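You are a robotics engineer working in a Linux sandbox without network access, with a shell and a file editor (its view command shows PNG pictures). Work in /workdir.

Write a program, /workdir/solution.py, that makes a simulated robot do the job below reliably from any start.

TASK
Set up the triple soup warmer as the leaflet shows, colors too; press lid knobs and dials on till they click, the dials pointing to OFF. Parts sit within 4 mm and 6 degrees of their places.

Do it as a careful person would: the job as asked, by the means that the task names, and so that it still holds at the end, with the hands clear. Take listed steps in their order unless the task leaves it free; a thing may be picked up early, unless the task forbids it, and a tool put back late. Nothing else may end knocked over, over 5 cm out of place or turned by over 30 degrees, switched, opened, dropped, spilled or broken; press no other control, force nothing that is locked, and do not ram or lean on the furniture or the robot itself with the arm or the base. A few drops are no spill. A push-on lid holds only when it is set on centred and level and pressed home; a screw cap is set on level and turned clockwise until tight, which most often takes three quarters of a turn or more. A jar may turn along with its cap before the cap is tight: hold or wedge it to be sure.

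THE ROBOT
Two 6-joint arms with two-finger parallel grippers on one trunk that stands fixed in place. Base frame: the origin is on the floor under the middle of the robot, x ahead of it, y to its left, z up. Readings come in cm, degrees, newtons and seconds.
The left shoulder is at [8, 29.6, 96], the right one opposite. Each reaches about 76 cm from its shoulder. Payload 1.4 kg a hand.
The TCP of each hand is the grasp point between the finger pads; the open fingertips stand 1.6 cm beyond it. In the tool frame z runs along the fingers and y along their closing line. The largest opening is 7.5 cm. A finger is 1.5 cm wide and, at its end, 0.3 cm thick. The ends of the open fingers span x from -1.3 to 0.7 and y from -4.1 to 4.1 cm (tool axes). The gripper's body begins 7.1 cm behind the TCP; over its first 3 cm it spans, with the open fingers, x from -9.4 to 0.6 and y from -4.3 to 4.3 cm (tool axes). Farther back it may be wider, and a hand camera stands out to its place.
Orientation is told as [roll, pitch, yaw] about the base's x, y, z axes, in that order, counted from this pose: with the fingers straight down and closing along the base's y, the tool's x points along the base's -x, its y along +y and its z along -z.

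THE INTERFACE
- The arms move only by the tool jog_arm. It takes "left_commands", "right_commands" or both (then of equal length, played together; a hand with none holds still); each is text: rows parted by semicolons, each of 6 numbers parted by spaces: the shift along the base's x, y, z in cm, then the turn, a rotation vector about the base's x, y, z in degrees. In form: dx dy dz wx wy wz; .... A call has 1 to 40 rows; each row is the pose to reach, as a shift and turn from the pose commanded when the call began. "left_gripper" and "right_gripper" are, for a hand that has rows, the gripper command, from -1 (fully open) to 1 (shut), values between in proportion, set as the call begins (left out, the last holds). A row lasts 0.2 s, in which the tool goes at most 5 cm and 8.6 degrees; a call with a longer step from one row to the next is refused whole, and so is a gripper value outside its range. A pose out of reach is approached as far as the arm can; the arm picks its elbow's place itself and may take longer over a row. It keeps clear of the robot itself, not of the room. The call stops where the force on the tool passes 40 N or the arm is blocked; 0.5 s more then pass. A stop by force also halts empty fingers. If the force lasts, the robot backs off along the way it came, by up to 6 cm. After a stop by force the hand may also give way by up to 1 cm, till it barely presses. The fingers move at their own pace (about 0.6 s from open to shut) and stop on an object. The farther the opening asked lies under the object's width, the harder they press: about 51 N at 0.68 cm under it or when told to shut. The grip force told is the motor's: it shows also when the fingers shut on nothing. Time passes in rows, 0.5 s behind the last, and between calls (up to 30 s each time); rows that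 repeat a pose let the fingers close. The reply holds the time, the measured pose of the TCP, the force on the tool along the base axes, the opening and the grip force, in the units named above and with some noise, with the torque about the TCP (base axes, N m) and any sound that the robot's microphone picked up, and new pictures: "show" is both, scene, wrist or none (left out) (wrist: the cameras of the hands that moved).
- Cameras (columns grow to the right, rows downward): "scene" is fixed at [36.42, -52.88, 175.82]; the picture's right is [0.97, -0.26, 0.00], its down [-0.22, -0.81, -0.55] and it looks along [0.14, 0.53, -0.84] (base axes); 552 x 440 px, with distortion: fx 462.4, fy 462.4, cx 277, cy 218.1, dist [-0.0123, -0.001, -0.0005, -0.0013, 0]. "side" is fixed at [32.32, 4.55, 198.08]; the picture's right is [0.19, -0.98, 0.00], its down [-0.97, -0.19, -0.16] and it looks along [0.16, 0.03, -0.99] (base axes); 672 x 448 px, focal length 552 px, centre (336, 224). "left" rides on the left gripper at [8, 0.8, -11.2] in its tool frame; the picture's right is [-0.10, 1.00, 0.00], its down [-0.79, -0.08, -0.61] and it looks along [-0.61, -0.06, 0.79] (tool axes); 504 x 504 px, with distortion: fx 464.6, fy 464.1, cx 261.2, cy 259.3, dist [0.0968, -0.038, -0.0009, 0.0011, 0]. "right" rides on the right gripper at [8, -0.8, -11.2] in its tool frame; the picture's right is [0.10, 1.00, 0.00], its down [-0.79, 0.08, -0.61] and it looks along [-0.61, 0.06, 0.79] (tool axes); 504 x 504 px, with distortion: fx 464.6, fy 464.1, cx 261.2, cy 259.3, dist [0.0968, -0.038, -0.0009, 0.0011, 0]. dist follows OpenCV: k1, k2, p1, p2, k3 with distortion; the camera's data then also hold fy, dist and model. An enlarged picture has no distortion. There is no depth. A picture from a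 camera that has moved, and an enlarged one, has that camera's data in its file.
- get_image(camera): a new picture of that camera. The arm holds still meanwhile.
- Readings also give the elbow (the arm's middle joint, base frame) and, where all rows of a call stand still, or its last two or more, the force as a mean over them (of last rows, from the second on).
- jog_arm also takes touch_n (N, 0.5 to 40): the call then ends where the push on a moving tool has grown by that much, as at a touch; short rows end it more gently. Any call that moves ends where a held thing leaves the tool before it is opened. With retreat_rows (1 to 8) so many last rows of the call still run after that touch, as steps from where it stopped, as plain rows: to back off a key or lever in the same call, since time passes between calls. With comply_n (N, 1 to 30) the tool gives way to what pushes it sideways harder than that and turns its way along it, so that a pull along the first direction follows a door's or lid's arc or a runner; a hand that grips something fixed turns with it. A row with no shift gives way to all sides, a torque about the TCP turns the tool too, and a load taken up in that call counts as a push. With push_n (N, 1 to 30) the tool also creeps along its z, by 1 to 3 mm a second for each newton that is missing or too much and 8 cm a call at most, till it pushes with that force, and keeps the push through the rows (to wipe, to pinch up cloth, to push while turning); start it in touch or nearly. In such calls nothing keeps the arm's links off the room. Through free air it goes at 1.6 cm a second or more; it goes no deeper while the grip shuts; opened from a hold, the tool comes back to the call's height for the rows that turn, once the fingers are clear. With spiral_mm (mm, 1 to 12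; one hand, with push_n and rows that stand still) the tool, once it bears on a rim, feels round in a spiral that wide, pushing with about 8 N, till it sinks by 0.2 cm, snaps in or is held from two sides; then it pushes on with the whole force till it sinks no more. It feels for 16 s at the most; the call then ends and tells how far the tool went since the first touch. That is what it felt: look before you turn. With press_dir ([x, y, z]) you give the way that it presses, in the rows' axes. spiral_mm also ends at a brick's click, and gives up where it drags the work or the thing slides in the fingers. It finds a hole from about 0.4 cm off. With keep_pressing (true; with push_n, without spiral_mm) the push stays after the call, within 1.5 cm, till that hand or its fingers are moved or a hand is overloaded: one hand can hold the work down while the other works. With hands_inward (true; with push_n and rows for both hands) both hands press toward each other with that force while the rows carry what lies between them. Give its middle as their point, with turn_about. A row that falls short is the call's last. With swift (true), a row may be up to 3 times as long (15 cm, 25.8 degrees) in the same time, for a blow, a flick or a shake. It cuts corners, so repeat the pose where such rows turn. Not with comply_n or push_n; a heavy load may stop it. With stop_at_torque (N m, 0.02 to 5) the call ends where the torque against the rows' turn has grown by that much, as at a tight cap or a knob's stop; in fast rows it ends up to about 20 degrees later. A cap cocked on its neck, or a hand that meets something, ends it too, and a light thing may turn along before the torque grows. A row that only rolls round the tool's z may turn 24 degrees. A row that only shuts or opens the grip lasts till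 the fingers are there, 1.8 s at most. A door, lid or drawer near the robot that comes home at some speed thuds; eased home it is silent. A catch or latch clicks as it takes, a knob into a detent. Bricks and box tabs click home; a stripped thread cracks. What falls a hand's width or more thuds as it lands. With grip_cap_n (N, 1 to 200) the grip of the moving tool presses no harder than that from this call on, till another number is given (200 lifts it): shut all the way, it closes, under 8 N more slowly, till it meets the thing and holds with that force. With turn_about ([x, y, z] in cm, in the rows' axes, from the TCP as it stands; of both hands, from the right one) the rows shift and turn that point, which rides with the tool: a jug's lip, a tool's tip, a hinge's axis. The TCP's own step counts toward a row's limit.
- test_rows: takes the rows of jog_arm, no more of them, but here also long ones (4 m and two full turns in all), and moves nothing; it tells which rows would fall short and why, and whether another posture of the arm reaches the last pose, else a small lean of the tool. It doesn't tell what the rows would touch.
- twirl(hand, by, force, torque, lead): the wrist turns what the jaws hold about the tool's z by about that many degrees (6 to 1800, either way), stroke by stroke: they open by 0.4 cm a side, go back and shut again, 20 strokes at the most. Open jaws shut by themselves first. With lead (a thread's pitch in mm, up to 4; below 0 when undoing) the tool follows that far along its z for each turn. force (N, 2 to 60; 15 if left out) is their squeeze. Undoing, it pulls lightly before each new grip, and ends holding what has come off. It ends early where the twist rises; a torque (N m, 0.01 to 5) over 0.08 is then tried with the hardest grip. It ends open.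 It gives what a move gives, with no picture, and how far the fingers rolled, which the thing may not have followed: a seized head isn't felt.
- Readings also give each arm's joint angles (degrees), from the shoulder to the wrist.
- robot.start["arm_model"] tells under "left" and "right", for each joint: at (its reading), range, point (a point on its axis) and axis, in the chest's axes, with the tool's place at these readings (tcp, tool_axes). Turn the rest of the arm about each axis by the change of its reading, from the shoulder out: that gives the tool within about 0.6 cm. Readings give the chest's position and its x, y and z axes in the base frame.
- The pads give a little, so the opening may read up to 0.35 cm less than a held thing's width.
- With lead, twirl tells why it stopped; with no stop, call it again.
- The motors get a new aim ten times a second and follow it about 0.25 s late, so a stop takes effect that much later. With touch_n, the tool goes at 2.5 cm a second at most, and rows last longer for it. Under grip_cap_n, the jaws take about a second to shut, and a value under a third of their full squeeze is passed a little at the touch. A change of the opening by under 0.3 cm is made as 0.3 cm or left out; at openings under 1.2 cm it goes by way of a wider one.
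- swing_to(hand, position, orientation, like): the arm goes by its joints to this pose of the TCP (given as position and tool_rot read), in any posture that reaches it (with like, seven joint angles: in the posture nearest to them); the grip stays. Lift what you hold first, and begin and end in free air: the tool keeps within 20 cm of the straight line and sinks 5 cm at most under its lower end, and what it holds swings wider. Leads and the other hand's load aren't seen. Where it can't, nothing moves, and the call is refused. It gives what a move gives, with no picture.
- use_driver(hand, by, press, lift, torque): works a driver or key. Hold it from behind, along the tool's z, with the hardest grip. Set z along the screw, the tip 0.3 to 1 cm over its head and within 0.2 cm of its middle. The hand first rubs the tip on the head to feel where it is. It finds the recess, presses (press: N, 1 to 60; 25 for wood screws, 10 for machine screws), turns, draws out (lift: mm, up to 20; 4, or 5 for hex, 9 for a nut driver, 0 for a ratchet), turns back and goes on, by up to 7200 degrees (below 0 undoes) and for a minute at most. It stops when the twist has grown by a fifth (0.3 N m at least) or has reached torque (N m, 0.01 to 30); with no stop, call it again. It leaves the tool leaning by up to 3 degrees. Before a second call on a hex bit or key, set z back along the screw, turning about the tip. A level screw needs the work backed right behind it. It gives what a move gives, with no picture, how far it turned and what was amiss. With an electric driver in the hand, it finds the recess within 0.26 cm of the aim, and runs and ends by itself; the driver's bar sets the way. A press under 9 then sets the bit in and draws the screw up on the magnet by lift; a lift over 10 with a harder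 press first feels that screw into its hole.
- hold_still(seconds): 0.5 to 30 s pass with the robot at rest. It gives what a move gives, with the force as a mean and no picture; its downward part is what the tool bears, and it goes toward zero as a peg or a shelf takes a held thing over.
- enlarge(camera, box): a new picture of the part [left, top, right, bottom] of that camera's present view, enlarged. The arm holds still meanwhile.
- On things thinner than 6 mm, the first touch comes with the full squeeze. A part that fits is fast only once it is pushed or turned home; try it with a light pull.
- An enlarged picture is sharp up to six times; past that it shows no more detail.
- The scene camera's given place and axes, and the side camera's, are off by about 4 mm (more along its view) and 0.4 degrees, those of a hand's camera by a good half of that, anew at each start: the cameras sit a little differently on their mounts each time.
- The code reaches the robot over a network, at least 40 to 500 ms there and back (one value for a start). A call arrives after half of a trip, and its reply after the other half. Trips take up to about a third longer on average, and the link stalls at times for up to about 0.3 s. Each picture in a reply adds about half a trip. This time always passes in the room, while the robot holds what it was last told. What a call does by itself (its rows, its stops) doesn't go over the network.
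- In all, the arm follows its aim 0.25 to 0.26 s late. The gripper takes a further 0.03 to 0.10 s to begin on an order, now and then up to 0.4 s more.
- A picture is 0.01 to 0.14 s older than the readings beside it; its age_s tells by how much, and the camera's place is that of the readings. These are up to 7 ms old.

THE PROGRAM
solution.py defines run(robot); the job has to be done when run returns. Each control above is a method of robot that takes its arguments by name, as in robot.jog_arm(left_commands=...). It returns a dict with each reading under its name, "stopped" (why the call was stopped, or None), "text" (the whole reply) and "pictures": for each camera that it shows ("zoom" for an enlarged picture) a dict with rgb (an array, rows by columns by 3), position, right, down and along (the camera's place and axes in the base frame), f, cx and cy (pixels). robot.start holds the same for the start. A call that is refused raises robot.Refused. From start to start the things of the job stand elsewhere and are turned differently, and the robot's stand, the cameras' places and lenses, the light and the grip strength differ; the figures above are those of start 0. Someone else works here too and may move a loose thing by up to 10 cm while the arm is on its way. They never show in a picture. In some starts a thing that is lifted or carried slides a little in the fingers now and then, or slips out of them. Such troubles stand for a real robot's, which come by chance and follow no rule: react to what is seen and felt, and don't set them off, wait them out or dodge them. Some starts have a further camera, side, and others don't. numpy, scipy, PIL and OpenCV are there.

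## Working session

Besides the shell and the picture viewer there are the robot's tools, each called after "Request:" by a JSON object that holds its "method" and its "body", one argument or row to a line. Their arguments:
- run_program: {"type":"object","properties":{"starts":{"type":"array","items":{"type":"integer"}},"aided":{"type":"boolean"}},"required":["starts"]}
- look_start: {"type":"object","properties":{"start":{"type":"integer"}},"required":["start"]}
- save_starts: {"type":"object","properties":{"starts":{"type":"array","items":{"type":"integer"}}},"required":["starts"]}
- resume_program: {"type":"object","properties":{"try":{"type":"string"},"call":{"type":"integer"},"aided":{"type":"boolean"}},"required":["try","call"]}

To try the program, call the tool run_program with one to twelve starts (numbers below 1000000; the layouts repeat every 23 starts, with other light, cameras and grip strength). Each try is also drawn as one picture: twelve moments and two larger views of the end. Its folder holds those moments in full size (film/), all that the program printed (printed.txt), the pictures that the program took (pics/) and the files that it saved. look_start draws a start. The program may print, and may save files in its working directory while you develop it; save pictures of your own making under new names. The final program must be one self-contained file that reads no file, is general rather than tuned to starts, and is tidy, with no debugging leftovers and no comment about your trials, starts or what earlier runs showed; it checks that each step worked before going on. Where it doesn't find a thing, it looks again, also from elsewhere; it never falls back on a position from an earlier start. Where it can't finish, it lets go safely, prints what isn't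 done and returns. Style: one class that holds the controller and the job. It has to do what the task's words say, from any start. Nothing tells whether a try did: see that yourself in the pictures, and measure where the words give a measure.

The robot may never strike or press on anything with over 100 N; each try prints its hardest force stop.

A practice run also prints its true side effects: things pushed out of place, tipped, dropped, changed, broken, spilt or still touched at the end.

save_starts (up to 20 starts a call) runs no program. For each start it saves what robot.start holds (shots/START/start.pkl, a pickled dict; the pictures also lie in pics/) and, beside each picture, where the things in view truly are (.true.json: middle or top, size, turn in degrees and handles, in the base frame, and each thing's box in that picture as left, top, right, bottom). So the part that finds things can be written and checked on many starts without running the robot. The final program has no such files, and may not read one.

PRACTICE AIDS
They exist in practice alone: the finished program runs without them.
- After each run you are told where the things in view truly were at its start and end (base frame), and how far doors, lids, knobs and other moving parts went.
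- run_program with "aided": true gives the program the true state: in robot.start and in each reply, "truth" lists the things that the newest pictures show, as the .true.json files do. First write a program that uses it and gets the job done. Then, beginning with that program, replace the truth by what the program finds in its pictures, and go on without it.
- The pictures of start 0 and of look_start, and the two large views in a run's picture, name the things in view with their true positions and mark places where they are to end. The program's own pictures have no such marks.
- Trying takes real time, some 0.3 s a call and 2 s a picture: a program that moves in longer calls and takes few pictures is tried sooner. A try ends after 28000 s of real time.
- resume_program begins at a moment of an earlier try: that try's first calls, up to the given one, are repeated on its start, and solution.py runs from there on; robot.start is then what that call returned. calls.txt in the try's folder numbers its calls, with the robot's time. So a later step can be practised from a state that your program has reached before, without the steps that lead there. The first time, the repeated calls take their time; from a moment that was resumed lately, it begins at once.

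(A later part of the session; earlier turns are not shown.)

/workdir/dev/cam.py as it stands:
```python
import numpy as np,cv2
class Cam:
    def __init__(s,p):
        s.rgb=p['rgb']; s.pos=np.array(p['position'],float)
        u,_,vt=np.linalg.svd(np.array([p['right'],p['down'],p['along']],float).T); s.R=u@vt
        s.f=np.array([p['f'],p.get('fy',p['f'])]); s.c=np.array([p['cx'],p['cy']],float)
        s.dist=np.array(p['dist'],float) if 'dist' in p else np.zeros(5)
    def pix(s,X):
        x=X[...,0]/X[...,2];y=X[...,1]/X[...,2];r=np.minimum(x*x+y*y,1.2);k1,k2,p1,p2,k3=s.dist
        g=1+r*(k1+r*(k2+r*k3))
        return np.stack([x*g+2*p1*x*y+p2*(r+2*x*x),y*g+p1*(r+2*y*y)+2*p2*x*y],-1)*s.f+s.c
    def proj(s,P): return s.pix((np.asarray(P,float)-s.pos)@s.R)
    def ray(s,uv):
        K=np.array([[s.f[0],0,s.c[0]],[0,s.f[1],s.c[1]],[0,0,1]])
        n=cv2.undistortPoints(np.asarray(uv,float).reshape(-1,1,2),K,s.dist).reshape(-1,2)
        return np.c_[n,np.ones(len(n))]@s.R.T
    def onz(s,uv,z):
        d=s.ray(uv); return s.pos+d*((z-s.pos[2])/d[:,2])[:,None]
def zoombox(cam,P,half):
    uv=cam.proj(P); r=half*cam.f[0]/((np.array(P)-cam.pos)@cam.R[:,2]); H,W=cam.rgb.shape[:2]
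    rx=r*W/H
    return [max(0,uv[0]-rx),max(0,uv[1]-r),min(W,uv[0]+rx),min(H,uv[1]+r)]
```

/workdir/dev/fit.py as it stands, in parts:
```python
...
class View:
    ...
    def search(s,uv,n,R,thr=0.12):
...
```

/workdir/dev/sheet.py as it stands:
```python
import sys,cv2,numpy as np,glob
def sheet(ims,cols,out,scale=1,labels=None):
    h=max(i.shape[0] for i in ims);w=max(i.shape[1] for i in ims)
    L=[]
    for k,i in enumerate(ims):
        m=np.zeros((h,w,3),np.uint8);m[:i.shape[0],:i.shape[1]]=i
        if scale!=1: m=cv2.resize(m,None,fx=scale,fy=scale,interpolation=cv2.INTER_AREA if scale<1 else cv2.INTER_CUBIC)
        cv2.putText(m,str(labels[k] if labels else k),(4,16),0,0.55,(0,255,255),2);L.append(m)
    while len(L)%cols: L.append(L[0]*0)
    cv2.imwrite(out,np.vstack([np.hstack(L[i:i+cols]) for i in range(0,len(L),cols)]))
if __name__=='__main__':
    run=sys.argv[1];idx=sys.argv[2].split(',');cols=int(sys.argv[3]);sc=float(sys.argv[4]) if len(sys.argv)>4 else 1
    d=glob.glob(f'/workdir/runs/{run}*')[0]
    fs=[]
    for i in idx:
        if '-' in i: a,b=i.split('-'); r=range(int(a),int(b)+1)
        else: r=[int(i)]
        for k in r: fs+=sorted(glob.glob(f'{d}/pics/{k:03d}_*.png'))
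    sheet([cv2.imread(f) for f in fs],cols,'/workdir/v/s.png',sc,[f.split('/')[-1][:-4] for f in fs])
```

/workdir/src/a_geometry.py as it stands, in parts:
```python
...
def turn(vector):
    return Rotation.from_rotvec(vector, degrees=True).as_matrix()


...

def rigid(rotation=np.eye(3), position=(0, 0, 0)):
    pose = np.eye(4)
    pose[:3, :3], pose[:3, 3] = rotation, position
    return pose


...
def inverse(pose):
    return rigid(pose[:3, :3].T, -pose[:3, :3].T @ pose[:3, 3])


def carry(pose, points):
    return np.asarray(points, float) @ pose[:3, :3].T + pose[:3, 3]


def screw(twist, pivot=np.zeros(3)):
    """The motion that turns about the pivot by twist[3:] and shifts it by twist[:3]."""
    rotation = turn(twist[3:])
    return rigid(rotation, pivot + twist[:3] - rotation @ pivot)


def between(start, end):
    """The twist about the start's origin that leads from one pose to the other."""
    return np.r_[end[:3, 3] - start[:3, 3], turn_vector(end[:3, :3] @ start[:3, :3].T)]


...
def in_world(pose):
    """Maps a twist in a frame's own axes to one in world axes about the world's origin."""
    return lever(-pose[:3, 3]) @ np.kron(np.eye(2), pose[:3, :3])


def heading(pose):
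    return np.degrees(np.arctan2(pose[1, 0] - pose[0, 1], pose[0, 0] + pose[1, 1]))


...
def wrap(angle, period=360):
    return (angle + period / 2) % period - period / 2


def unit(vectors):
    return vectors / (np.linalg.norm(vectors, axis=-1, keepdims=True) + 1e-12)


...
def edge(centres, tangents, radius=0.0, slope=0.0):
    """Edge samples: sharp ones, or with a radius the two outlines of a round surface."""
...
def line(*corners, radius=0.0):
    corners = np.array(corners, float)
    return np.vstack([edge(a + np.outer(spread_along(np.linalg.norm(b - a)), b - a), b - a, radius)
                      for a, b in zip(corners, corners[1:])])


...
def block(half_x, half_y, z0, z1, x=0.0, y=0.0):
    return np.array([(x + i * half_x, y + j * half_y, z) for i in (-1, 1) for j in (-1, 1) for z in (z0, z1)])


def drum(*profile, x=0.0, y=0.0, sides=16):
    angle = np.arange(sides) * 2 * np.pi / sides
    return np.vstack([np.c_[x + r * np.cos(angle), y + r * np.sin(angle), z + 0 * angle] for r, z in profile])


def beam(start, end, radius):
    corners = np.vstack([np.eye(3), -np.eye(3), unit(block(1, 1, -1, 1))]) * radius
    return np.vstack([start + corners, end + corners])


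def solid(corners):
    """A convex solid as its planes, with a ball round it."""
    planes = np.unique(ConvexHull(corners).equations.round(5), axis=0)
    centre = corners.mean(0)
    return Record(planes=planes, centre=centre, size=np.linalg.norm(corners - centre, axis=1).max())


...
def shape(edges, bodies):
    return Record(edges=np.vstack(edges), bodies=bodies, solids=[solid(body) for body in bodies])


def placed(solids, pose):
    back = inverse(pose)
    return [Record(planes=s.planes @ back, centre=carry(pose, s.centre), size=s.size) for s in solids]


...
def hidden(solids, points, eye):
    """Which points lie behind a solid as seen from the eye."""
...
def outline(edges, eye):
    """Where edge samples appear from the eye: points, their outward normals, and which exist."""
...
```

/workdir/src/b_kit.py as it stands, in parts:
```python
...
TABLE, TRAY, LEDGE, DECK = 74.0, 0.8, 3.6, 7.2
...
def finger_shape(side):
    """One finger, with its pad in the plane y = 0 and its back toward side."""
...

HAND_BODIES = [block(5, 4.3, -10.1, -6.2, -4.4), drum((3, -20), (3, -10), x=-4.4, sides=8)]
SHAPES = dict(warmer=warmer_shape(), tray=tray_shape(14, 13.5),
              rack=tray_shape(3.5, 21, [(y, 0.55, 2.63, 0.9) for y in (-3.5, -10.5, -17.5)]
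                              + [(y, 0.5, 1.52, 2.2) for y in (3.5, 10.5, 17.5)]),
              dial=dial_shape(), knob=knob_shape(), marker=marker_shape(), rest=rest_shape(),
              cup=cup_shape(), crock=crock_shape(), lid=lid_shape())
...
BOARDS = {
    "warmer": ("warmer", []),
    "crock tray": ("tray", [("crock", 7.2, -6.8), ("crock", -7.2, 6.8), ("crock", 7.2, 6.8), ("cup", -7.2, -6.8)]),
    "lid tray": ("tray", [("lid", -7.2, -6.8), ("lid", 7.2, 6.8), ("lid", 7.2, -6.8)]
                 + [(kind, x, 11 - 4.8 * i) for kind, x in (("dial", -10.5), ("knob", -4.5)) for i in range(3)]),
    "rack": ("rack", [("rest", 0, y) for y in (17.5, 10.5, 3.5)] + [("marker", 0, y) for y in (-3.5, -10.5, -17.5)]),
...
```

View /workdir/v/s.png

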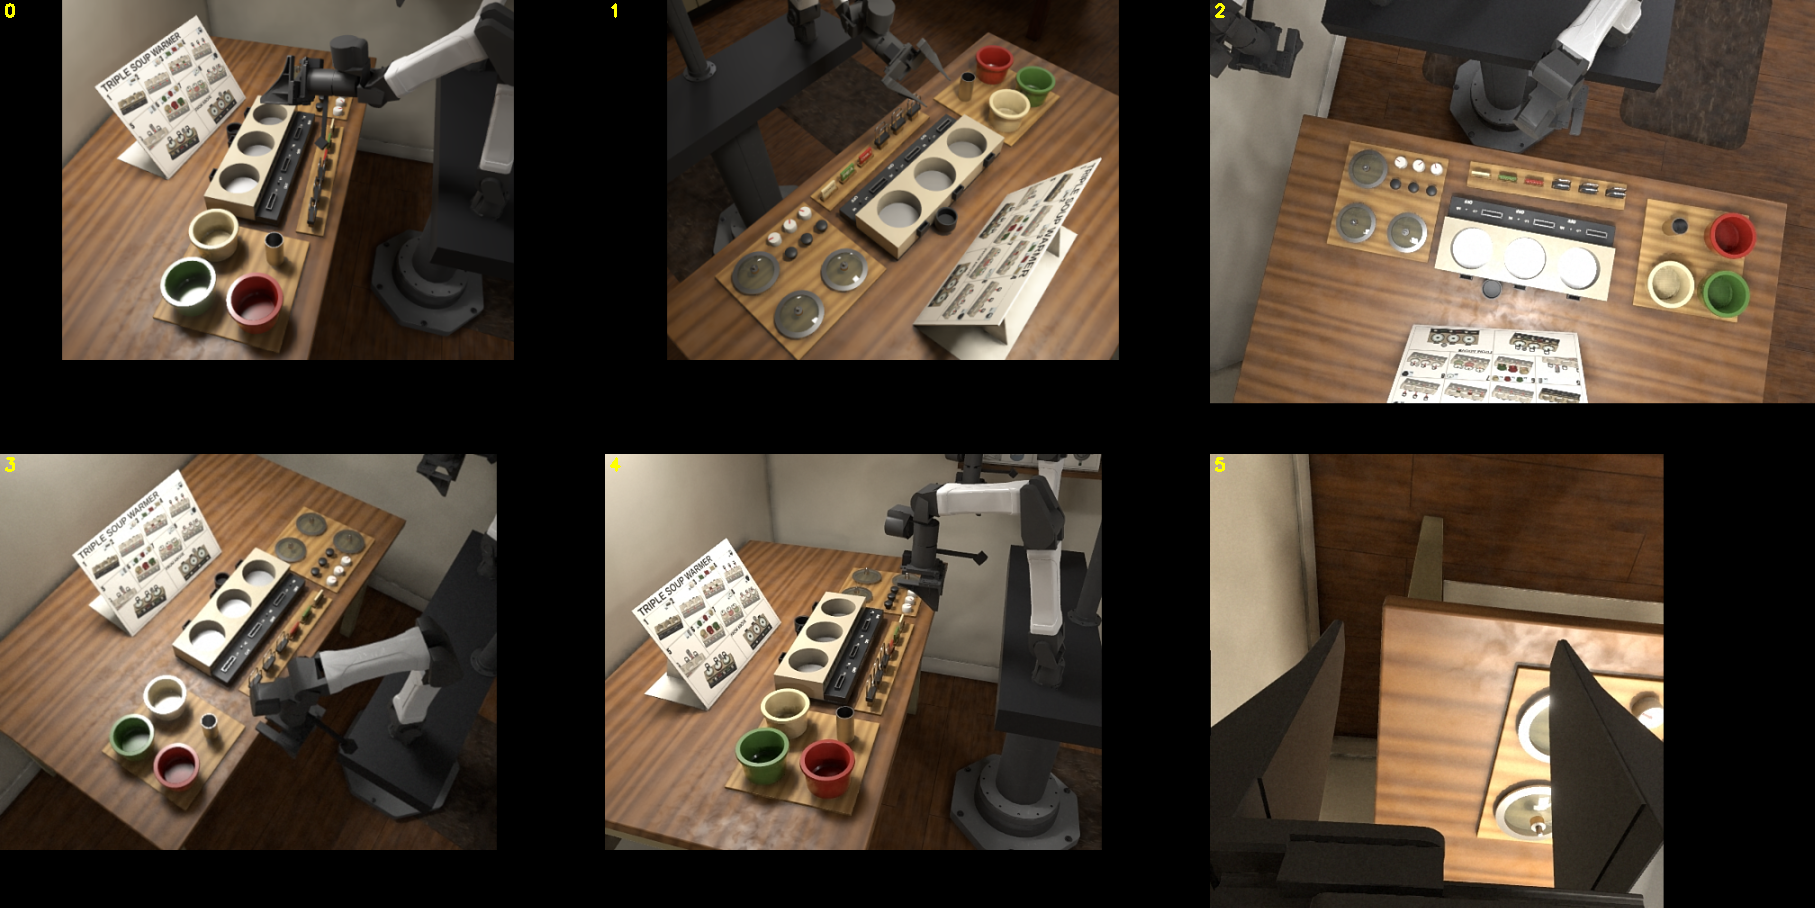

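```bash
cd /workdir
cat > src/c_helpers.py <<'E'

# ---------------------------------------------------------------- the arms

SHOULDER, LINKS, ELBOW_KINK = np.array([2.0, 96.0]), np.array([26.4, 25.23, 7.4]), 13.76
WRIST = np.array([-4.4, 0.0, -16.63])
JOINTS = [0, 1, 3, 4, 5, 6]


def joint_points(side, q):
    """Shoulder, elbow and the two wrist points of the left (+1) or right (-1) arm."""
    angles = np.radians(np.cumsum(q[1:4]) - [0, ELBOW_KINK, 0])
    plane = SHOULDER + np.cumsum(np.r_[[[0, 0]], LINKS[:, None] * np.c_[np.sin(angles), np.cos(angles)]], axis=0)
    yaw = np.radians(-side * q[0])
    return np.c_[6 + plane[:, 0] * np.cos(yaw), 30 * side + plane[:, 0] * np.sin(yaw), plane[:, 1]]


def forward(side, q):
    wrist = Rotation.from_euler("YXZ", [q[1:4].sum() - 180, side * (q[4] - 90), side * q[5]], degrees=True)
    rotation = turn([0, 0, -side * q[0]]) @ wrist.as_matrix() @ DOWN
    return rigid(rotation, joint_points(side, q)[3] - rotation @ WRIST)


def joints_for(side, pose):
    """Joint angles for a tool pose; out of reach, the elbow comes out straight."""
    wrist = carry(pose, WRIST) - (6, 30 * side, 0)
    yaw = np.degrees(np.arctan2(wrist[1], wrist[0]))
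    pitch, sway, roll = Rotation.from_matrix(turn([0, 0, -yaw]) @ pose[:3, :3] @ DOWN).as_euler("YXZ", degrees=True)
    span = (np.hypot(*wrist[:2]), wrist[2]) - SHOULDER + LINKS[2] * np.array([np.sin(np.radians(pitch)),
                                                                             np.cos(np.radians(pitch))])
    bend = np.arccos(np.clip((span @ span - LINKS[:2] @ LINKS[:2]) / (2 * LINKS[0] * LINKS[1]), -1, 1))
    shoulder = np.degrees(np.arctan2(*span) - np.arctan2(LINKS[1] * np.sin(bend), LINKS[0] + LINKS[1] * np.cos(bend)))
    elbow = np.degrees(bend) + ELBOW_KINK
    return np.array([-side * yaw, shoulder, elbow, pitch + 180 - shoulder - elbow, 90 + side * sway, side * roll])


def joint_twists(side, q):
    """Columns: the tool's twist for one degree of each joint."""
    pose = forward(side, q)
    return np.array([between(pose, forward(side, q + step)) * 100 for step in np.eye(6) / 100]).T


# ---------------------------------------------------------------- pictures

DIRECTIONS, FAINT = 12, 0.25


def camera_pose(picture):
    axes = np.array([picture["right"], picture["down"], picture["along"]], float).T
    return rigid(Rotation.from_matrix(axes).as_matrix(), picture["position"])


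def lens_of(picture):
    return Record(focal=np.array([picture["f"], picture.get("fy", picture["f"])]),
                  centre=np.array([picture["cx"], picture["cy"]]) - 0.5,
                  dist=picture.get("dist", np.zeros(5)), size=np.array(picture["rgb"].shape[1::-1]))


def project(lens, points):
    """Pixels of points given in the camera's frame."""
    depth = np.maximum(points[..., 2], 0.5)
    x, y = points[..., 0] / depth, points[..., 1] / depth
    k1, k2, p1, p2, k3 = lens.dist
    r = np.minimum(x * x + y * y, 1.2)
    gain = 1 + r * (k1 + r * (k2 + r * k3))
    return np.stack([x * gain + 2 * p1 * x * y + p2 * (r + 2 * x * x),
                     y * gain + p1 * (r + 2 * y * y) + 2 * p2 * x * y], -1) * lens.focal + lens.centre


def framed(lens, points, margin=4):
    pixels = project(lens, points)
    return (points[:, 2] > 2) & (pixels > margin).all(1) & (pixels < lens.size - margin).all(1)


def sample(image, pixels):
    pixels = pixels.astype(np.float32)
    return cv2.remap(image, pixels[..., 0], pixels[..., 1], cv2.INTER_LINEAR, borderMode=cv2.BORDER_REPLICATE)


def digest(picture):
    """A picture with its gradients, ready for matching."""
    image = cv2.GaussianBlur(picture["rgb"].astype(np.float32), (0, 0), 0.8)
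    return Record(lens=lens_of(picture), image=image, maps={},
                  dx=cv2.Sobel(image, cv2.CV_32F, 1, 0) / 8, dy=cv2.Sobel(image, cv2.CV_32F, 0, 1) / 8,
                  gain=(cv2.GaussianBlur(image, (0, 0), 1.2) + 8) ** -0.5)


def edge_maps(view, blur):
    """For each direction, how much nearer than usual each pixel lies to such an edge."""
    if not view.maps:
        dx, dy = (cv2.GaussianBlur(d, (0, 0), 0.7) * view.gain for d in (view.dx, view.dy))
        xx, xy, yy = (dx * dx).sum(2), (dx * dy).sum(2), (dy * dy).sum(2)
        angle, strength = np.arctan2(2 * xy, xx - yy) / 2, np.sqrt(np.hypot(2 * xy, xx - yy))
        parts = [(200 * strength * f(angle)).astype(np.int16) for f in (np.cos, np.sin)]
        ridges = (cv2.Canny(*parts, 200 * FAINT, 300 * FAINT, L2gradient=True) > 0) * strength / (strength + 3 * FAINT)
        view.maps[0] = [ridges * (np.abs(wrap(np.degrees(angle) - 180 * k / DIRECTIONS, 180)) < 17)
                        for k in range(DIRECTIONS)]
    if blur not in view.maps:
        disc = cv2.getStructuringElement(cv2.MORPH_ELLIPSE, (2 * blur + 1,) * 2)
        near = [cv2.GaussianBlur(cv2.dilate(m, disc), (0, 0), 0.7 * blur) for m in view.maps[0]]
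        view.maps[blur] = np.pad([m - 0.7 * cv2.blur(m, (12 * blur + 9,) * 2) for m in near], ((0, 0), (1, 1), (1, 1)))
    return view.maps[blur]


def edge_score(view, poses, points, tangents, blur):
    """How well the edge samples fit the picture at each of many poses in the camera's frame."""
    maps, scores = edge_maps(view, blur), []
    ends = np.vstack([points, points + 0.05 * tangents]).astype(np.float32)
    for batch in np.array_split(poses.astype(np.float32), len(poses) // 1000 + 1):
        pixels, ahead = np.split(project(view.lens, ends @ batch[:, :3, :3].transpose(0, 2, 1) + batch[:, None, :3, 3]), 2, 1)
        along = ahead - pixels
        direction = np.rint(np.arctan2(along[..., 0], -along[..., 1]) * DIRECTIONS / np.pi).astype(int) % DIRECTIONS
        cell = np.clip(np.rint(pixels) + 1, 0, view.lens.size + 1).astype(int)
        scores.append(maps[direction, cell[..., 1], cell[..., 0]].mean(1))
    return np.concatenate(scores)


def edge_motion(lens, points, tangents, pivot):
    """Pixels and normals of edge samples, and their motion along the normals for a twist about the pivot."""
    pixels = project(lens, points)
    along = unit(project(lens, points + 0.01 * tangents) - pixels)
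    normals = np.c_[-along[:, 1], along[:, 0]]
    shifts = np.stack([((project(lens, points + step) - pixels) * normals).sum(1) * 100 for step in np.eye(3) / 100], 1)
    return pixels, normals, np.c_[shifts, np.radians(np.cross(points - pivot, shifts))]


def edges_across(view, pixels, normals, reach):
    """Offsets and weights of the picture's edges along each normal."""
    steps = np.arange(-reach - 1, reach + 1.01)
    along = normals[:, ::-1] * (1, -1)
    grid = pixels[:, None] + steps[:, None] * normals[:, None]
    dx, dy = (sum(sample(d, grid + k * along[:, None]) for k in (-1.5, 0, 1.5)) / 3 for d in (view.dx, view.dy))
    nx, ny = normals[:, 0, None, None], normals[:, 1, None, None]
    across, gain = dx * nx + dy * ny, sample(view.gain, grid)
    strength = np.linalg.norm(across * gain, axis=2) - 1.2 * np.linalg.norm((dx * ny - dy * nx) * gain, axis=2)
    slope = np.linalg.norm(across, axis=2)
    a, b, c = slope[:, :-2], slope[:, 1:-1], slope[:, 2:]
    strength = np.maximum(strength[:, 1:-1] - 0.6 * FAINT, 0) * ((b > a) & (b >= c))
    return steps[1:-1] + np.clip(0.5 * (a - c) / np.minimum(a - 2 * b + c, -1e-6), -1, 1), strength / (strength + 2 * FAINT)


def likely_twists(view, points, tangents, pivot, cov, random):
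    """The few best twists of an edge model within its uncertainty, by a coarse-to-fine search."""
    few = slice(None, None, len(points) // 130 + 1)
    points, tangents = points[few], tangents[few]
    root = np.linalg.cholesky(cov)
    motion = edge_motion(view.lens, points, tangents, pivot)[2] @ root
    power, modes = np.linalg.eigh(motion.T @ motion / len(points))
    root, reach = root @ modes, np.sqrt(np.abs(power)) + 1e-6
    if reach.max() < 1:
        return [np.zeros(6)]
    cells = {blur: np.prod(np.maximum(1, 3 * reach / blur)) for blur in (1, 2, 4)}
    blur = min([b for b in cells if cells[b] < 1500], default=4)
    draws = random.normal(size=(int(np.clip(2 * cells[blur], 300, 40000)), 6)) * 1.4 * (reach > blur / 3)
    for blur in [b for b in (4, 2, 1) if b <= blur] + [1]:
        twists = draws @ root.T
        poses = np.zeros((len(draws), 3, 4))
        poses[:, :, :3], poses[:, :, 3] = turn(twists[:, 3:]), pivot + twists[:, :3]
        score = edge_score(view, poses, points - pivot, tangents, blur) - (draws ** 2).sum(1) / 200
        best = []
        for i in np.argsort(-score)[:400]:
            if len(best) < 24 and (not best or np.linalg.norm((draws[best] - draws[i]) * reach, axis=1).min() > 1.3 * blur):
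                best.append(i)
        leaders = [twists[i] for i in best[:4] if score[i] > score[best[0]] - 0.05]
        kept = draws[best + best[:4] * 3]
        draws = np.vstack([kept] + [kept + random.normal(size=kept.shape) * np.minimum(0.7, 0.6 * blur / reach)
                                    for _ in range(20)])
    return leaders


def settle(view, points, tangents, pivot, cov, twist):
    """Fits an edge model to the nearest edges: its twist, the information gained and the share that fits."""
    prior = np.linalg.inv(cov)
    for widths in ((1.8, 1.5, 1.2), (1.2, 1.0, 0.8), (0.8, 0.8)):
        pose = screw(twist, pivot)
        moved = carry(pose, points)
        pixels, normals, motion = edge_motion(view.lens, moved, tangents @ pose[:3, :3].T, pivot + twist[:3])
        offsets, weights = edges_across(view, pixels, normals, 5)
        scatter = 0.5 ** 2 + (0.025 * view.lens.focal[0] / moved[:, 2]) ** 2
        step = np.zeros(6)
        for width in widths:
            misses = offsets - (motion @ step)[:, None]
            belief = weights * np.exp(-misses ** 2 / (2 * width ** 2 * np.maximum(1, scatter[:, None])))
            belief /= 0.15 + belief.sum(1, keepdims=True)
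            share = 1 / (scatter * (4 + belief.sum() / 25))
            information = motion.T @ (motion * (belief.sum(1) * share)[:, None])
            step = np.linalg.solve(information + prior, motion.T @ ((belief * offsets).sum(1) * share) - prior @ twist)
        twist = twist + step
    found, tolerance = np.minimum(3 * weights, 1), np.maximum(1, np.sqrt(scatter))[:, None]
    hits = (found * (np.abs(misses) < tolerance)).max(1).mean()
    chance = min(0.5, (found * (np.abs(misses) > 2) * tolerance / 3.5).sum(1).mean())
    return Record(twist=twist, information=information, count=len(points), quality=(hits - chance) / (1 - chance),
                  score=belief.sum(1).mean() - twist @ prior @ twist / 150)
E
cat > src/d_estimate.py <<'E'


# ---------------------------------------------------------------- the controller and the job

class SoupWarmerJob:
    def __init__(self, robot):
        self.robot = robot
        self.random = np.random.default_rng(0)
        self.frames, self.things, self.cov = [], [], np.zeros((0, 0))
        pictures = robot.start["pictures"]
        self.fixed = [self.add_camera(name, None, camera_pose(pictures[name]), pictures[name], 0.5, 0.4)
                      for name in ("scene", "side") if name in pictures]
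        self.arms = [self.add_arm("left", 1), self.add_arm("right", -1)]

    # ------------------------------------------------------------ frames and their filter

    def add_frame(self, name, parent, pose, sigma, **more):
        size = len(self.cov)
        self.cov = np.pad(self.cov, (0, 6))
        frame = Record(name=name, parent=parent, pose=pose, slots=slice(size, size + 6), **more)
        self.frames.append(frame)
        self.loosen(frame, sigma)
        return frame

    def add_camera(self, name, parent, pose, picture, shift, swing):
        return self.add_frame(name, parent, pose, [shift] * 3 + [swing] * 3, lens=lens_of(picture))

    def add_thing(self, name, kind, parent, pose, sigma):
        thing = self.add_frame(name, parent, pose, sigma, kind=kind, shape=SHAPES[kind])
        self.things.append(thing)
        return thing

    def add_arm(self, name, side):
        start, arm = self.robot.start, Record(name=name, side=side)
        arm.base = self.add_frame(name + " base", None, at(8, 30 * side, 96), [0.3] * 3 + [0.4] * 3)
        arm.flange = self.add_frame(name + " flange", arm.base, np.eye(4), np.zeros(6))
        arm.bend = self.add_frame(name + " bend", arm.flange, np.eye(4), [0.3] * 3 + [3.5] * 3)
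        arm.hand = self.add_frame(name + " hand", arm.bend, np.eye(4), SWAY)
        arm.fingers = [self.add_frame("finger", arm.hand, np.eye(4), np.zeros(6), kind="finger", shape=finger_shape(s))
                       for s in (1, -1)]
        self.take_reading(arm, start)
        arm.mount = inverse(arm.read) @ camera_pose(start["pictures"][name])
        arm.camera = self.add_camera(name, arm.hand, arm.mount, start["pictures"][name], 0.22, 0.25)
        return arm

    def take_reading(self, arm, reply):
        angles = reply[arm.name + "_tool_rot"]
        self.set_read(arm, rigid(Rotation.from_euler("xyz", angles, degrees=True).as_matrix() @ DOWN,
                                 reply[arm.name + "_position"]))
        arm.gap = reply[arm.name + "_finger_gap"]
        for finger, side in zip(arm.fingers, (1, -1)):
            finger.pose = at(y=side * arm.gap / 2)

    def set_read(self, arm, pose):
        """Takes in where the motors say the tool is; what was learnt about its sway fades with the way gone."""
        q = joints_for(arm.side, pose)
        kept = np.exp(-np.linalg.norm(q - getattr(arm, "q", q)) / SWAY_RANGE)
        arm.q, arm.read, arm.flange.pose = q, pose, at(-8, -30 * arm.side, -96) @ pose
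        arm.hand.pose = screw(kept * between(np.eye(4), arm.hand.pose))
        self.cov[arm.hand.slots] *= kept
        self.cov[:, arm.hand.slots] *= kept
        self.loosen(arm.hand, SWAY * np.sqrt(1 - kept ** 2))

    def world(self, frame):
        return np.eye(4) if frame is None else self.world(frame.parent) @ frame.pose

    def relative(self, frame, origin):
        return inverse(self.world(origin)) @ self.world(frame)

    def drift(self, frame):
        """Maps the filter's errors to a frame's twist, in world axes about the world's origin."""
        if frame is None:
            return np.zeros((6, len(self.cov)))
        matrix = self.drift(frame.parent)
        matrix[:, frame.slots] += in_world(self.world(frame))
        return matrix

    def loosen(self, frame, sigma):
        self.cov[frame.slots, frame.slots] += np.diag(np.square(sigma))

    def correct(self, matrix, cov, information, twist):
        """The filter's update, from a fitted twist whose prior covariance was cov."""
        cross = self.cov @ matrix.T
        change = cross @ np.linalg.solve(cov, twist)
        self.cov -= cross @ information @ np.linalg.solve(np.eye(len(cov)) + cov @ information, cross.T)
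        self.cov = (self.cov + self.cov.T) / 2
        for frame in self.frames:
            frame.pose = frame.pose @ screw(change[frame.slots])

    # ------------------------------------------------------------ seeing

    def arm_solids(self, arm, links=True):
        pose = self.world(arm.hand)
        solids = placed(HAND_SOLIDS, pose)
        for finger in arm.fingers:
            solids += placed(finger.shape.solids, pose @ finger.pose)
        if links:
            points = joint_points(arm.side, arm.q)
            solids += [solid(beam(a, b, 4.2)) for a, b in zip(points, points[1:])]
            solids += placed([solid(body) for body in camera_bodies(arm.mount)], pose)
        return solids

    def blockers(self, camera):
        solids = [s for arm in self.arms for s in self.arm_solids(arm, camera is not arm.camera)]
        return solids + [s for thing in self.things for s in placed(thing.shape.solids, self.world(thing))]

    def visible_edges(self, view, thing, spacing=3.5):
        """Points and tangents of the edges that a thing should show, in the camera's frame."""
        eye, pose, edges = self.world(view.camera), self.world(thing), thing.shape.edges
        points, normals, facing = outline(edges, carry(inverse(pose), eye[:3, 3]))
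        seen = inverse(eye) @ pose
        local = carry(seen, points)
        density = facing * SAMPLE_STEP * view.lens.focal[0] / np.maximum(local[:, 2], 2) / spacing
        keep = np.flatnonzero((edges[:, 9] < density) & framed(view.lens, local))
        keep = keep[~hidden(view.blockers, carry(pose, points[keep]), eye[:3, 3])]
        keep = keep[::len(keep) // 500 + 1]
        tangents = unit(edges[keep, 3:6] - edges[keep, 7:8] * normals[keep])
        return local[keep], tangents @ seen[:3, :3].T

    def match(self, view, things, slack=FIT_SLACK, needed=0.4):
        """Finds things in a picture as one rigid group, and corrects the filter if they fit."""
        shown = [self.visible_edges(view, thing) for thing in things]
        points, tangents = (np.vstack(part) for part in zip(*shown))
        if len(points) < 20:
            return None
        eye, pivot = self.world(view.camera), points.mean(0)
        drift = sum(len(s[0]) * self.drift(thing) for s, thing in zip(shown, things)) / len(points)
        matrix = np.linalg.solve(in_world(eye @ at(*pivot)), drift - self.drift(view.camera))
        cov = matrix @ self.cov @ matrix.T + np.diag(np.square(slack))
        points, tangents = points[::len(points) // 600 + 1], tangents[::len(points) // 600 + 1]
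        fit = max((settle(view, points, tangents, pivot, cov, twist)
                   for twist in likely_twists(view, points, tangents, pivot, cov, self.random)), key=lambda f: f.score)
        fit.good = fit.quality > needed + 3 / fit.count
        if fit.good:
            self.correct(matrix, cov, fit.information, fit.twist)
        return fit
E
python3 - <<'E'
import re
s=open('/workdir/src/b_kit.py').read()
s=s.replace('''HAND_BODIES = [block(5, 4.3, -10.1, -6.2, -4.4), drum((3, -20), (3, -10), x=-4.4, sides=8)]
''','''def camera_bodies(mount):
    return [carry(mount, block(1, 1, -1, 1)), beam(np.array([-2, 0, -12.3]), mount[:3, 3], 0.5)]


HAND_BODIES = [block(5, 4.3, -10.1, -6.2, -4.4), drum((3, -20), (3, -10), x=-4.4, sides=8)]
HAND_SOLIDS = [solid(body) for body in HAND_BODIES]
''')
open('/workdir/src/b_kit.py','w').write(s)
s=open('/workdir/src/c_helpers.py').read()
s=s.replace('''JOINTS = [0, 1, 3, 4, 5, 6]
''','''JOINTS = [0, 1, 3, 4, 5, 6]
SWAY, SWAY_RANGE = np.array([0.2, 0.2, 0.2, 0.6, 0.6, 0.6]), 40.0
''').replace('''DIRECTIONS, FAINT = 12, 0.25
''','''DIRECTIONS, FAINT = 12, 0.25
FIT_SLACK, GROUP_SLACK = [0.02] * 3 + [0.06] * 3, [0.2] * 3 + [0.5] * 3
''')
open('/workdir/src/c_helpers.py','w').write(s)
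E
cat > dev/build.py <<'E'
import glob
def build():
    s=''.join(open(f).read() for f in sorted(glob.glob('/workdir/src/*.py')))
    open('/workdir/dev/job.py','w').write(s);return s
if __name__=='__main__': build()
E
cat > dev/dbg.py <<'E'
import numpy as np,cv2
from job import *
np.set_printoptions(precision=2,suppress=True,linewidth=200)
def overlay(J,view,things,sc=1,gamma=.75,spacing=6):
    im=(255*(np.clip(view.rgb[:,:,::-1],0,255)/255.)**gamma).astype(np.uint8)
    im=cv2.resize(im,None,fx=sc,fy=sc,interpolation=cv2.INTER_CUBIC)
    for t in things:
        P,D=J.visible_edges(view,t,spacing)
        if not len(P): continue
        uv,n,_=edge_motion(view.lens,P,D,P[0]);o,w=edges_across(view,uv,n,3);ok=((w>.15)&(np.abs(o)<1)).any(1)
        for u,nn,k in zip(uv,n,ok):
            tt=np.array([nn[1],-nn[0]])*1.3;a=((u+.5)*sc-.5-tt)*16;b=((u+.5)*sc-.5+tt)*16
            cv2.line(im,tuple(a.astype(int)),tuple(b.astype(int)),(0,255,0) if k else (255,0,255),1,cv2.LINE_AA,4)
    return im
E
cat > dev/t_boards.py <<'E'
import sys,pickle,json,time;sys.path.insert(0,'/workdir/dev')
import build;build.build()
from dbg import *
from sheet import sheet
ims=[]
for st in map(int,sys.argv[1].split(',')) if ',' in sys.argv[1] else range(int(sys.argv[1])):
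    d=pickle.load(open(f'/workdir/shots/{st}/start.pkl','rb'));J=SoupWarmerJob(Record(start=d));t0=time.time()
    cam=J.fixed[int(sys.argv[2])];v=digest(d['pictures'][cam.name]);v.camera=cam;v.rgb=d['pictures'][cam.name]['rgb'];out=[]
    for name,(kind,parts) in BOARDS.items():
        b=J.add_thing(name,kind,None,at(56,18,TABLE),[8,25,.01,.02,.02,8])
        g=[b]+[J.add_thing(k,k,b,at(x,y,TRAY),[.3,.3,.02,.3,.3,3]) for k,x,y in parts]
        v.blockers=[s for t in g for s in placed(t.shape.solids,J.world(t))]
        f=J.match(v,g,[.5,.5,.5,1,1,1],0)
        v.blockers=J.blockers(cam);f2=J.match(v,g,GROUP_SLACK)
        out.append('%s %s %.0f q%.2f/%.2f'%(name,b.pose[:2,3].round(1),heading(b.pose),f.quality,f2.quality if f2 else -9))
    print(st,' | '.join(out),'%.1fs'%(time.time()-t0));ims.append(overlay(J,v,J.things))
sheet(ims[:12],4,'/workdir/v/s.png',.85)
E
python3 dev/t_boards.py 23 0
```

```text
0 warmer [64.8 18. ] -0 q0.76/0.77 | crock tray [57.  56.9] 2 q0.53/0.54 | lid tray [ 56.7 -19.7] -0 q0.85/0.89 | rack [38.4 -0.6] -1 q0.38/0.36 2.2s
1 warmer [63.7 18.3] -0 q0.77/0.78 | crock tray [56.8 55.4] -0 q0.68/0.68 | lid tray [ 55.7 -19.8] -0 q0.45/0.52 | rack [41.9 -8.2] 0 q0.38/0.34 1.2s
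2 warmer [64.3 18.6] 1 q0.78/0.79 | crock tray [58.1 56.5] 1 q0.74/0.72 | lid tray [ 56.9 -19.4] -0 q0.79/0.85 | rack [45.8 18.9] -1 q0.28/0.32 1.3s
3 warmer [65.2 19.6] -0 q0.82/0.84 | crock tray [58.4 59.3] -10 q0.54/0.57 | lid tray [ 56.7 -19.7] -0 q0.85/0.87 | rack [39.3 53.1] -1 q0.38/0.41 1.1s
4 warmer [64.7 17.4] 2 q0.80/0.79 | crock tray [61.3 57.2] 13 q0.71/0.75 | lid tray [ 56.1 -20.4] -0 q0.60/0.63 | rack [ 41.5 -11.8] 3 q0.16/0.12 1.3s
5 warmer [63.8 17.5] -0 q0.76/0.77 | crock tray [55.4 58.4] 8 q0.69/0.70 | lid tray [ 55.3 -20.3] -3 q0.39/0.44 | rack [ 41.9 -13.5] -3 q0.43/0.42 1.2s
6 warmer [65.9 17.6] -1 q0.80/0.82 | crock tray [57.7 59.8] 10 q0.46/0.48 | lid tray [ 57.1 -19.9] -0 q0.60/0.60 | rack [38.6  6.9] -0 q0.28/0.32 1.1s
7 warmer [65.4 18.8] -2 q0.83/0.83 | crock tray [58.1 60.7] 11 q0.66/0.69 | lid tray [ 56.7 -20. ] 0 q0.87/0.89 | rack [45.  19.6] -1 q0.30/0.26 1.5s
8 warmer [64.9 17.7] 1 q0.78/0.79 | crock tray [57.9 59.8] 7 q0.51/0.55 | lid tray [ 56.3 -19.4] -0 q0.86/0.88 | rack [45.9 19.7] -0 q0.41/0.41 1.4s
9 warmer [65.  18.8] 2 q0.78/0.79 | crock tray [58.8 57.8] -4 q0.62/0.61 | lid tray [ 56.3 -19.9] -0 q0.83/0.88 | rack [38.   2.1] -1 q0.48/0.27 1.1s
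10 warmer [64.4 19. ] 0 q0.81/0.81 | crock tray [55.5 61.3] -2 q0.67/0.67 | lid tray [ 57.9 -18.9] -2 q0.84/0.87 | rack [46.8 19. ] 1 q0.23/0.23 1.1s
11 warmer [64.3 18.2] -0 q0.80/0.81 | crock tray [58.8 57.8] -7 q0.75/0.78 | lid tray [ 55.9 -19.6] -0 q0.41/0.48 | rack [ 42.4 -12.3] -1 q0.50/0.53 1.2s
12 warmer [65.1 18. ] -3 q0.85/0.85 | crock tray [55.5 60.8] -3 q0.49/0.51 | lid tray [ 56.5 -20.2] -0 q0.86/0.88 | rack [58.8 16.7] -3 q0.15/0.22 1.4s
13 warmer [65.  18.3] 0 q0.84/0.84 | crock tray [56.1 60.1] 8 q0.72/0.72 | lid tray [ 57.1 -19.4] -2 q0.55/0.59 | rack [ 37.3 -24.8] 2 q0.26/0.29 1.5s
14 warmer [64.3 17.8] 0 q0.82/0.81 | crock tray [57.8 58.1] -1 q0.61/0.60 | lid tray [ 56.2 -19.8] -0 q0.78/0.81 | rack [45.3 17. ] 2 q0.27/0.30 1.8s
15 warmer [65.1 17.9] 0 q0.79/0.80 | crock tray [56.8 56.5] 1 q0.72/0.75 | lid tray [ 57.2 -20.2] 0 q0.36/0.45 | rack [ 37.7 -26.3] 3 q0.34/-9.00 1.1s
16 warmer [65.5 18.2] 3 q0.81/0.81 | crock tray [61.  60.2] -1 q0.54/0.52 | lid tray [ 58.2 -19.6] -0 q0.85/0.87 | rack [71.4 19. ] 2 q0.23/0.46 1.4s
17 warmer [64.3 18. ] -0 q0.85/0.86 | crock tray [56.6 61.1] 1 q0.62/0.59 | lid tray [ 56.3 -19.8] 0 q0.84/0.88 | rack [58.2 17.7] -0 q0.07/0.34 1.0s
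18 warmer [63.2 17.6] -0 q0.75/0.75 | crock tray [55.1 59.5] -1 q0.68/0.72 | lid tray [ 55.6 -20.4] -1 q0.49/0.52 | rack [41.  -6.6] 1 q0.11/0.15 1.1s
19 warmer [64.7 17.9] -0 q0.78/0.78 | crock tray [56.5 59.5] -3 q0.68/0.71 | lid tray [ 56.  -20.1] -5 q0.52/0.55 | rack [42.4  4.3] 1 q0.38/0.34 1.0s
20 warmer [64.1 18.5] -3 q0.80/0.80 | crock tray [55.7 59.7] -5 q0.66/0.65 | lid tray [ 56.  -19.5] 0 q0.77/0.82 | rack [45.4 16.6] 0 q0.34/0.27 1.3s
21 warmer [63.8 16.7] 0 q0.81/0.82 | crock tray [59.4 58.2] 13 q0.60/0.62 | lid tray [ 56.  -20.2] 0 q0.85/0.87 | rack [38.2  0.3] -1 q0.40/0.30 1.1s
22 warmer [64.  16.7] 0 q0.80/0.81 | crock tray [56.  56.1] 6 q0.72/0.75 | lid tray [ 56.7 -20.8] -0 q0.47/0.50 | rack [ 43.6 -11.4] -2 q0.27/0.35 1.1s
```

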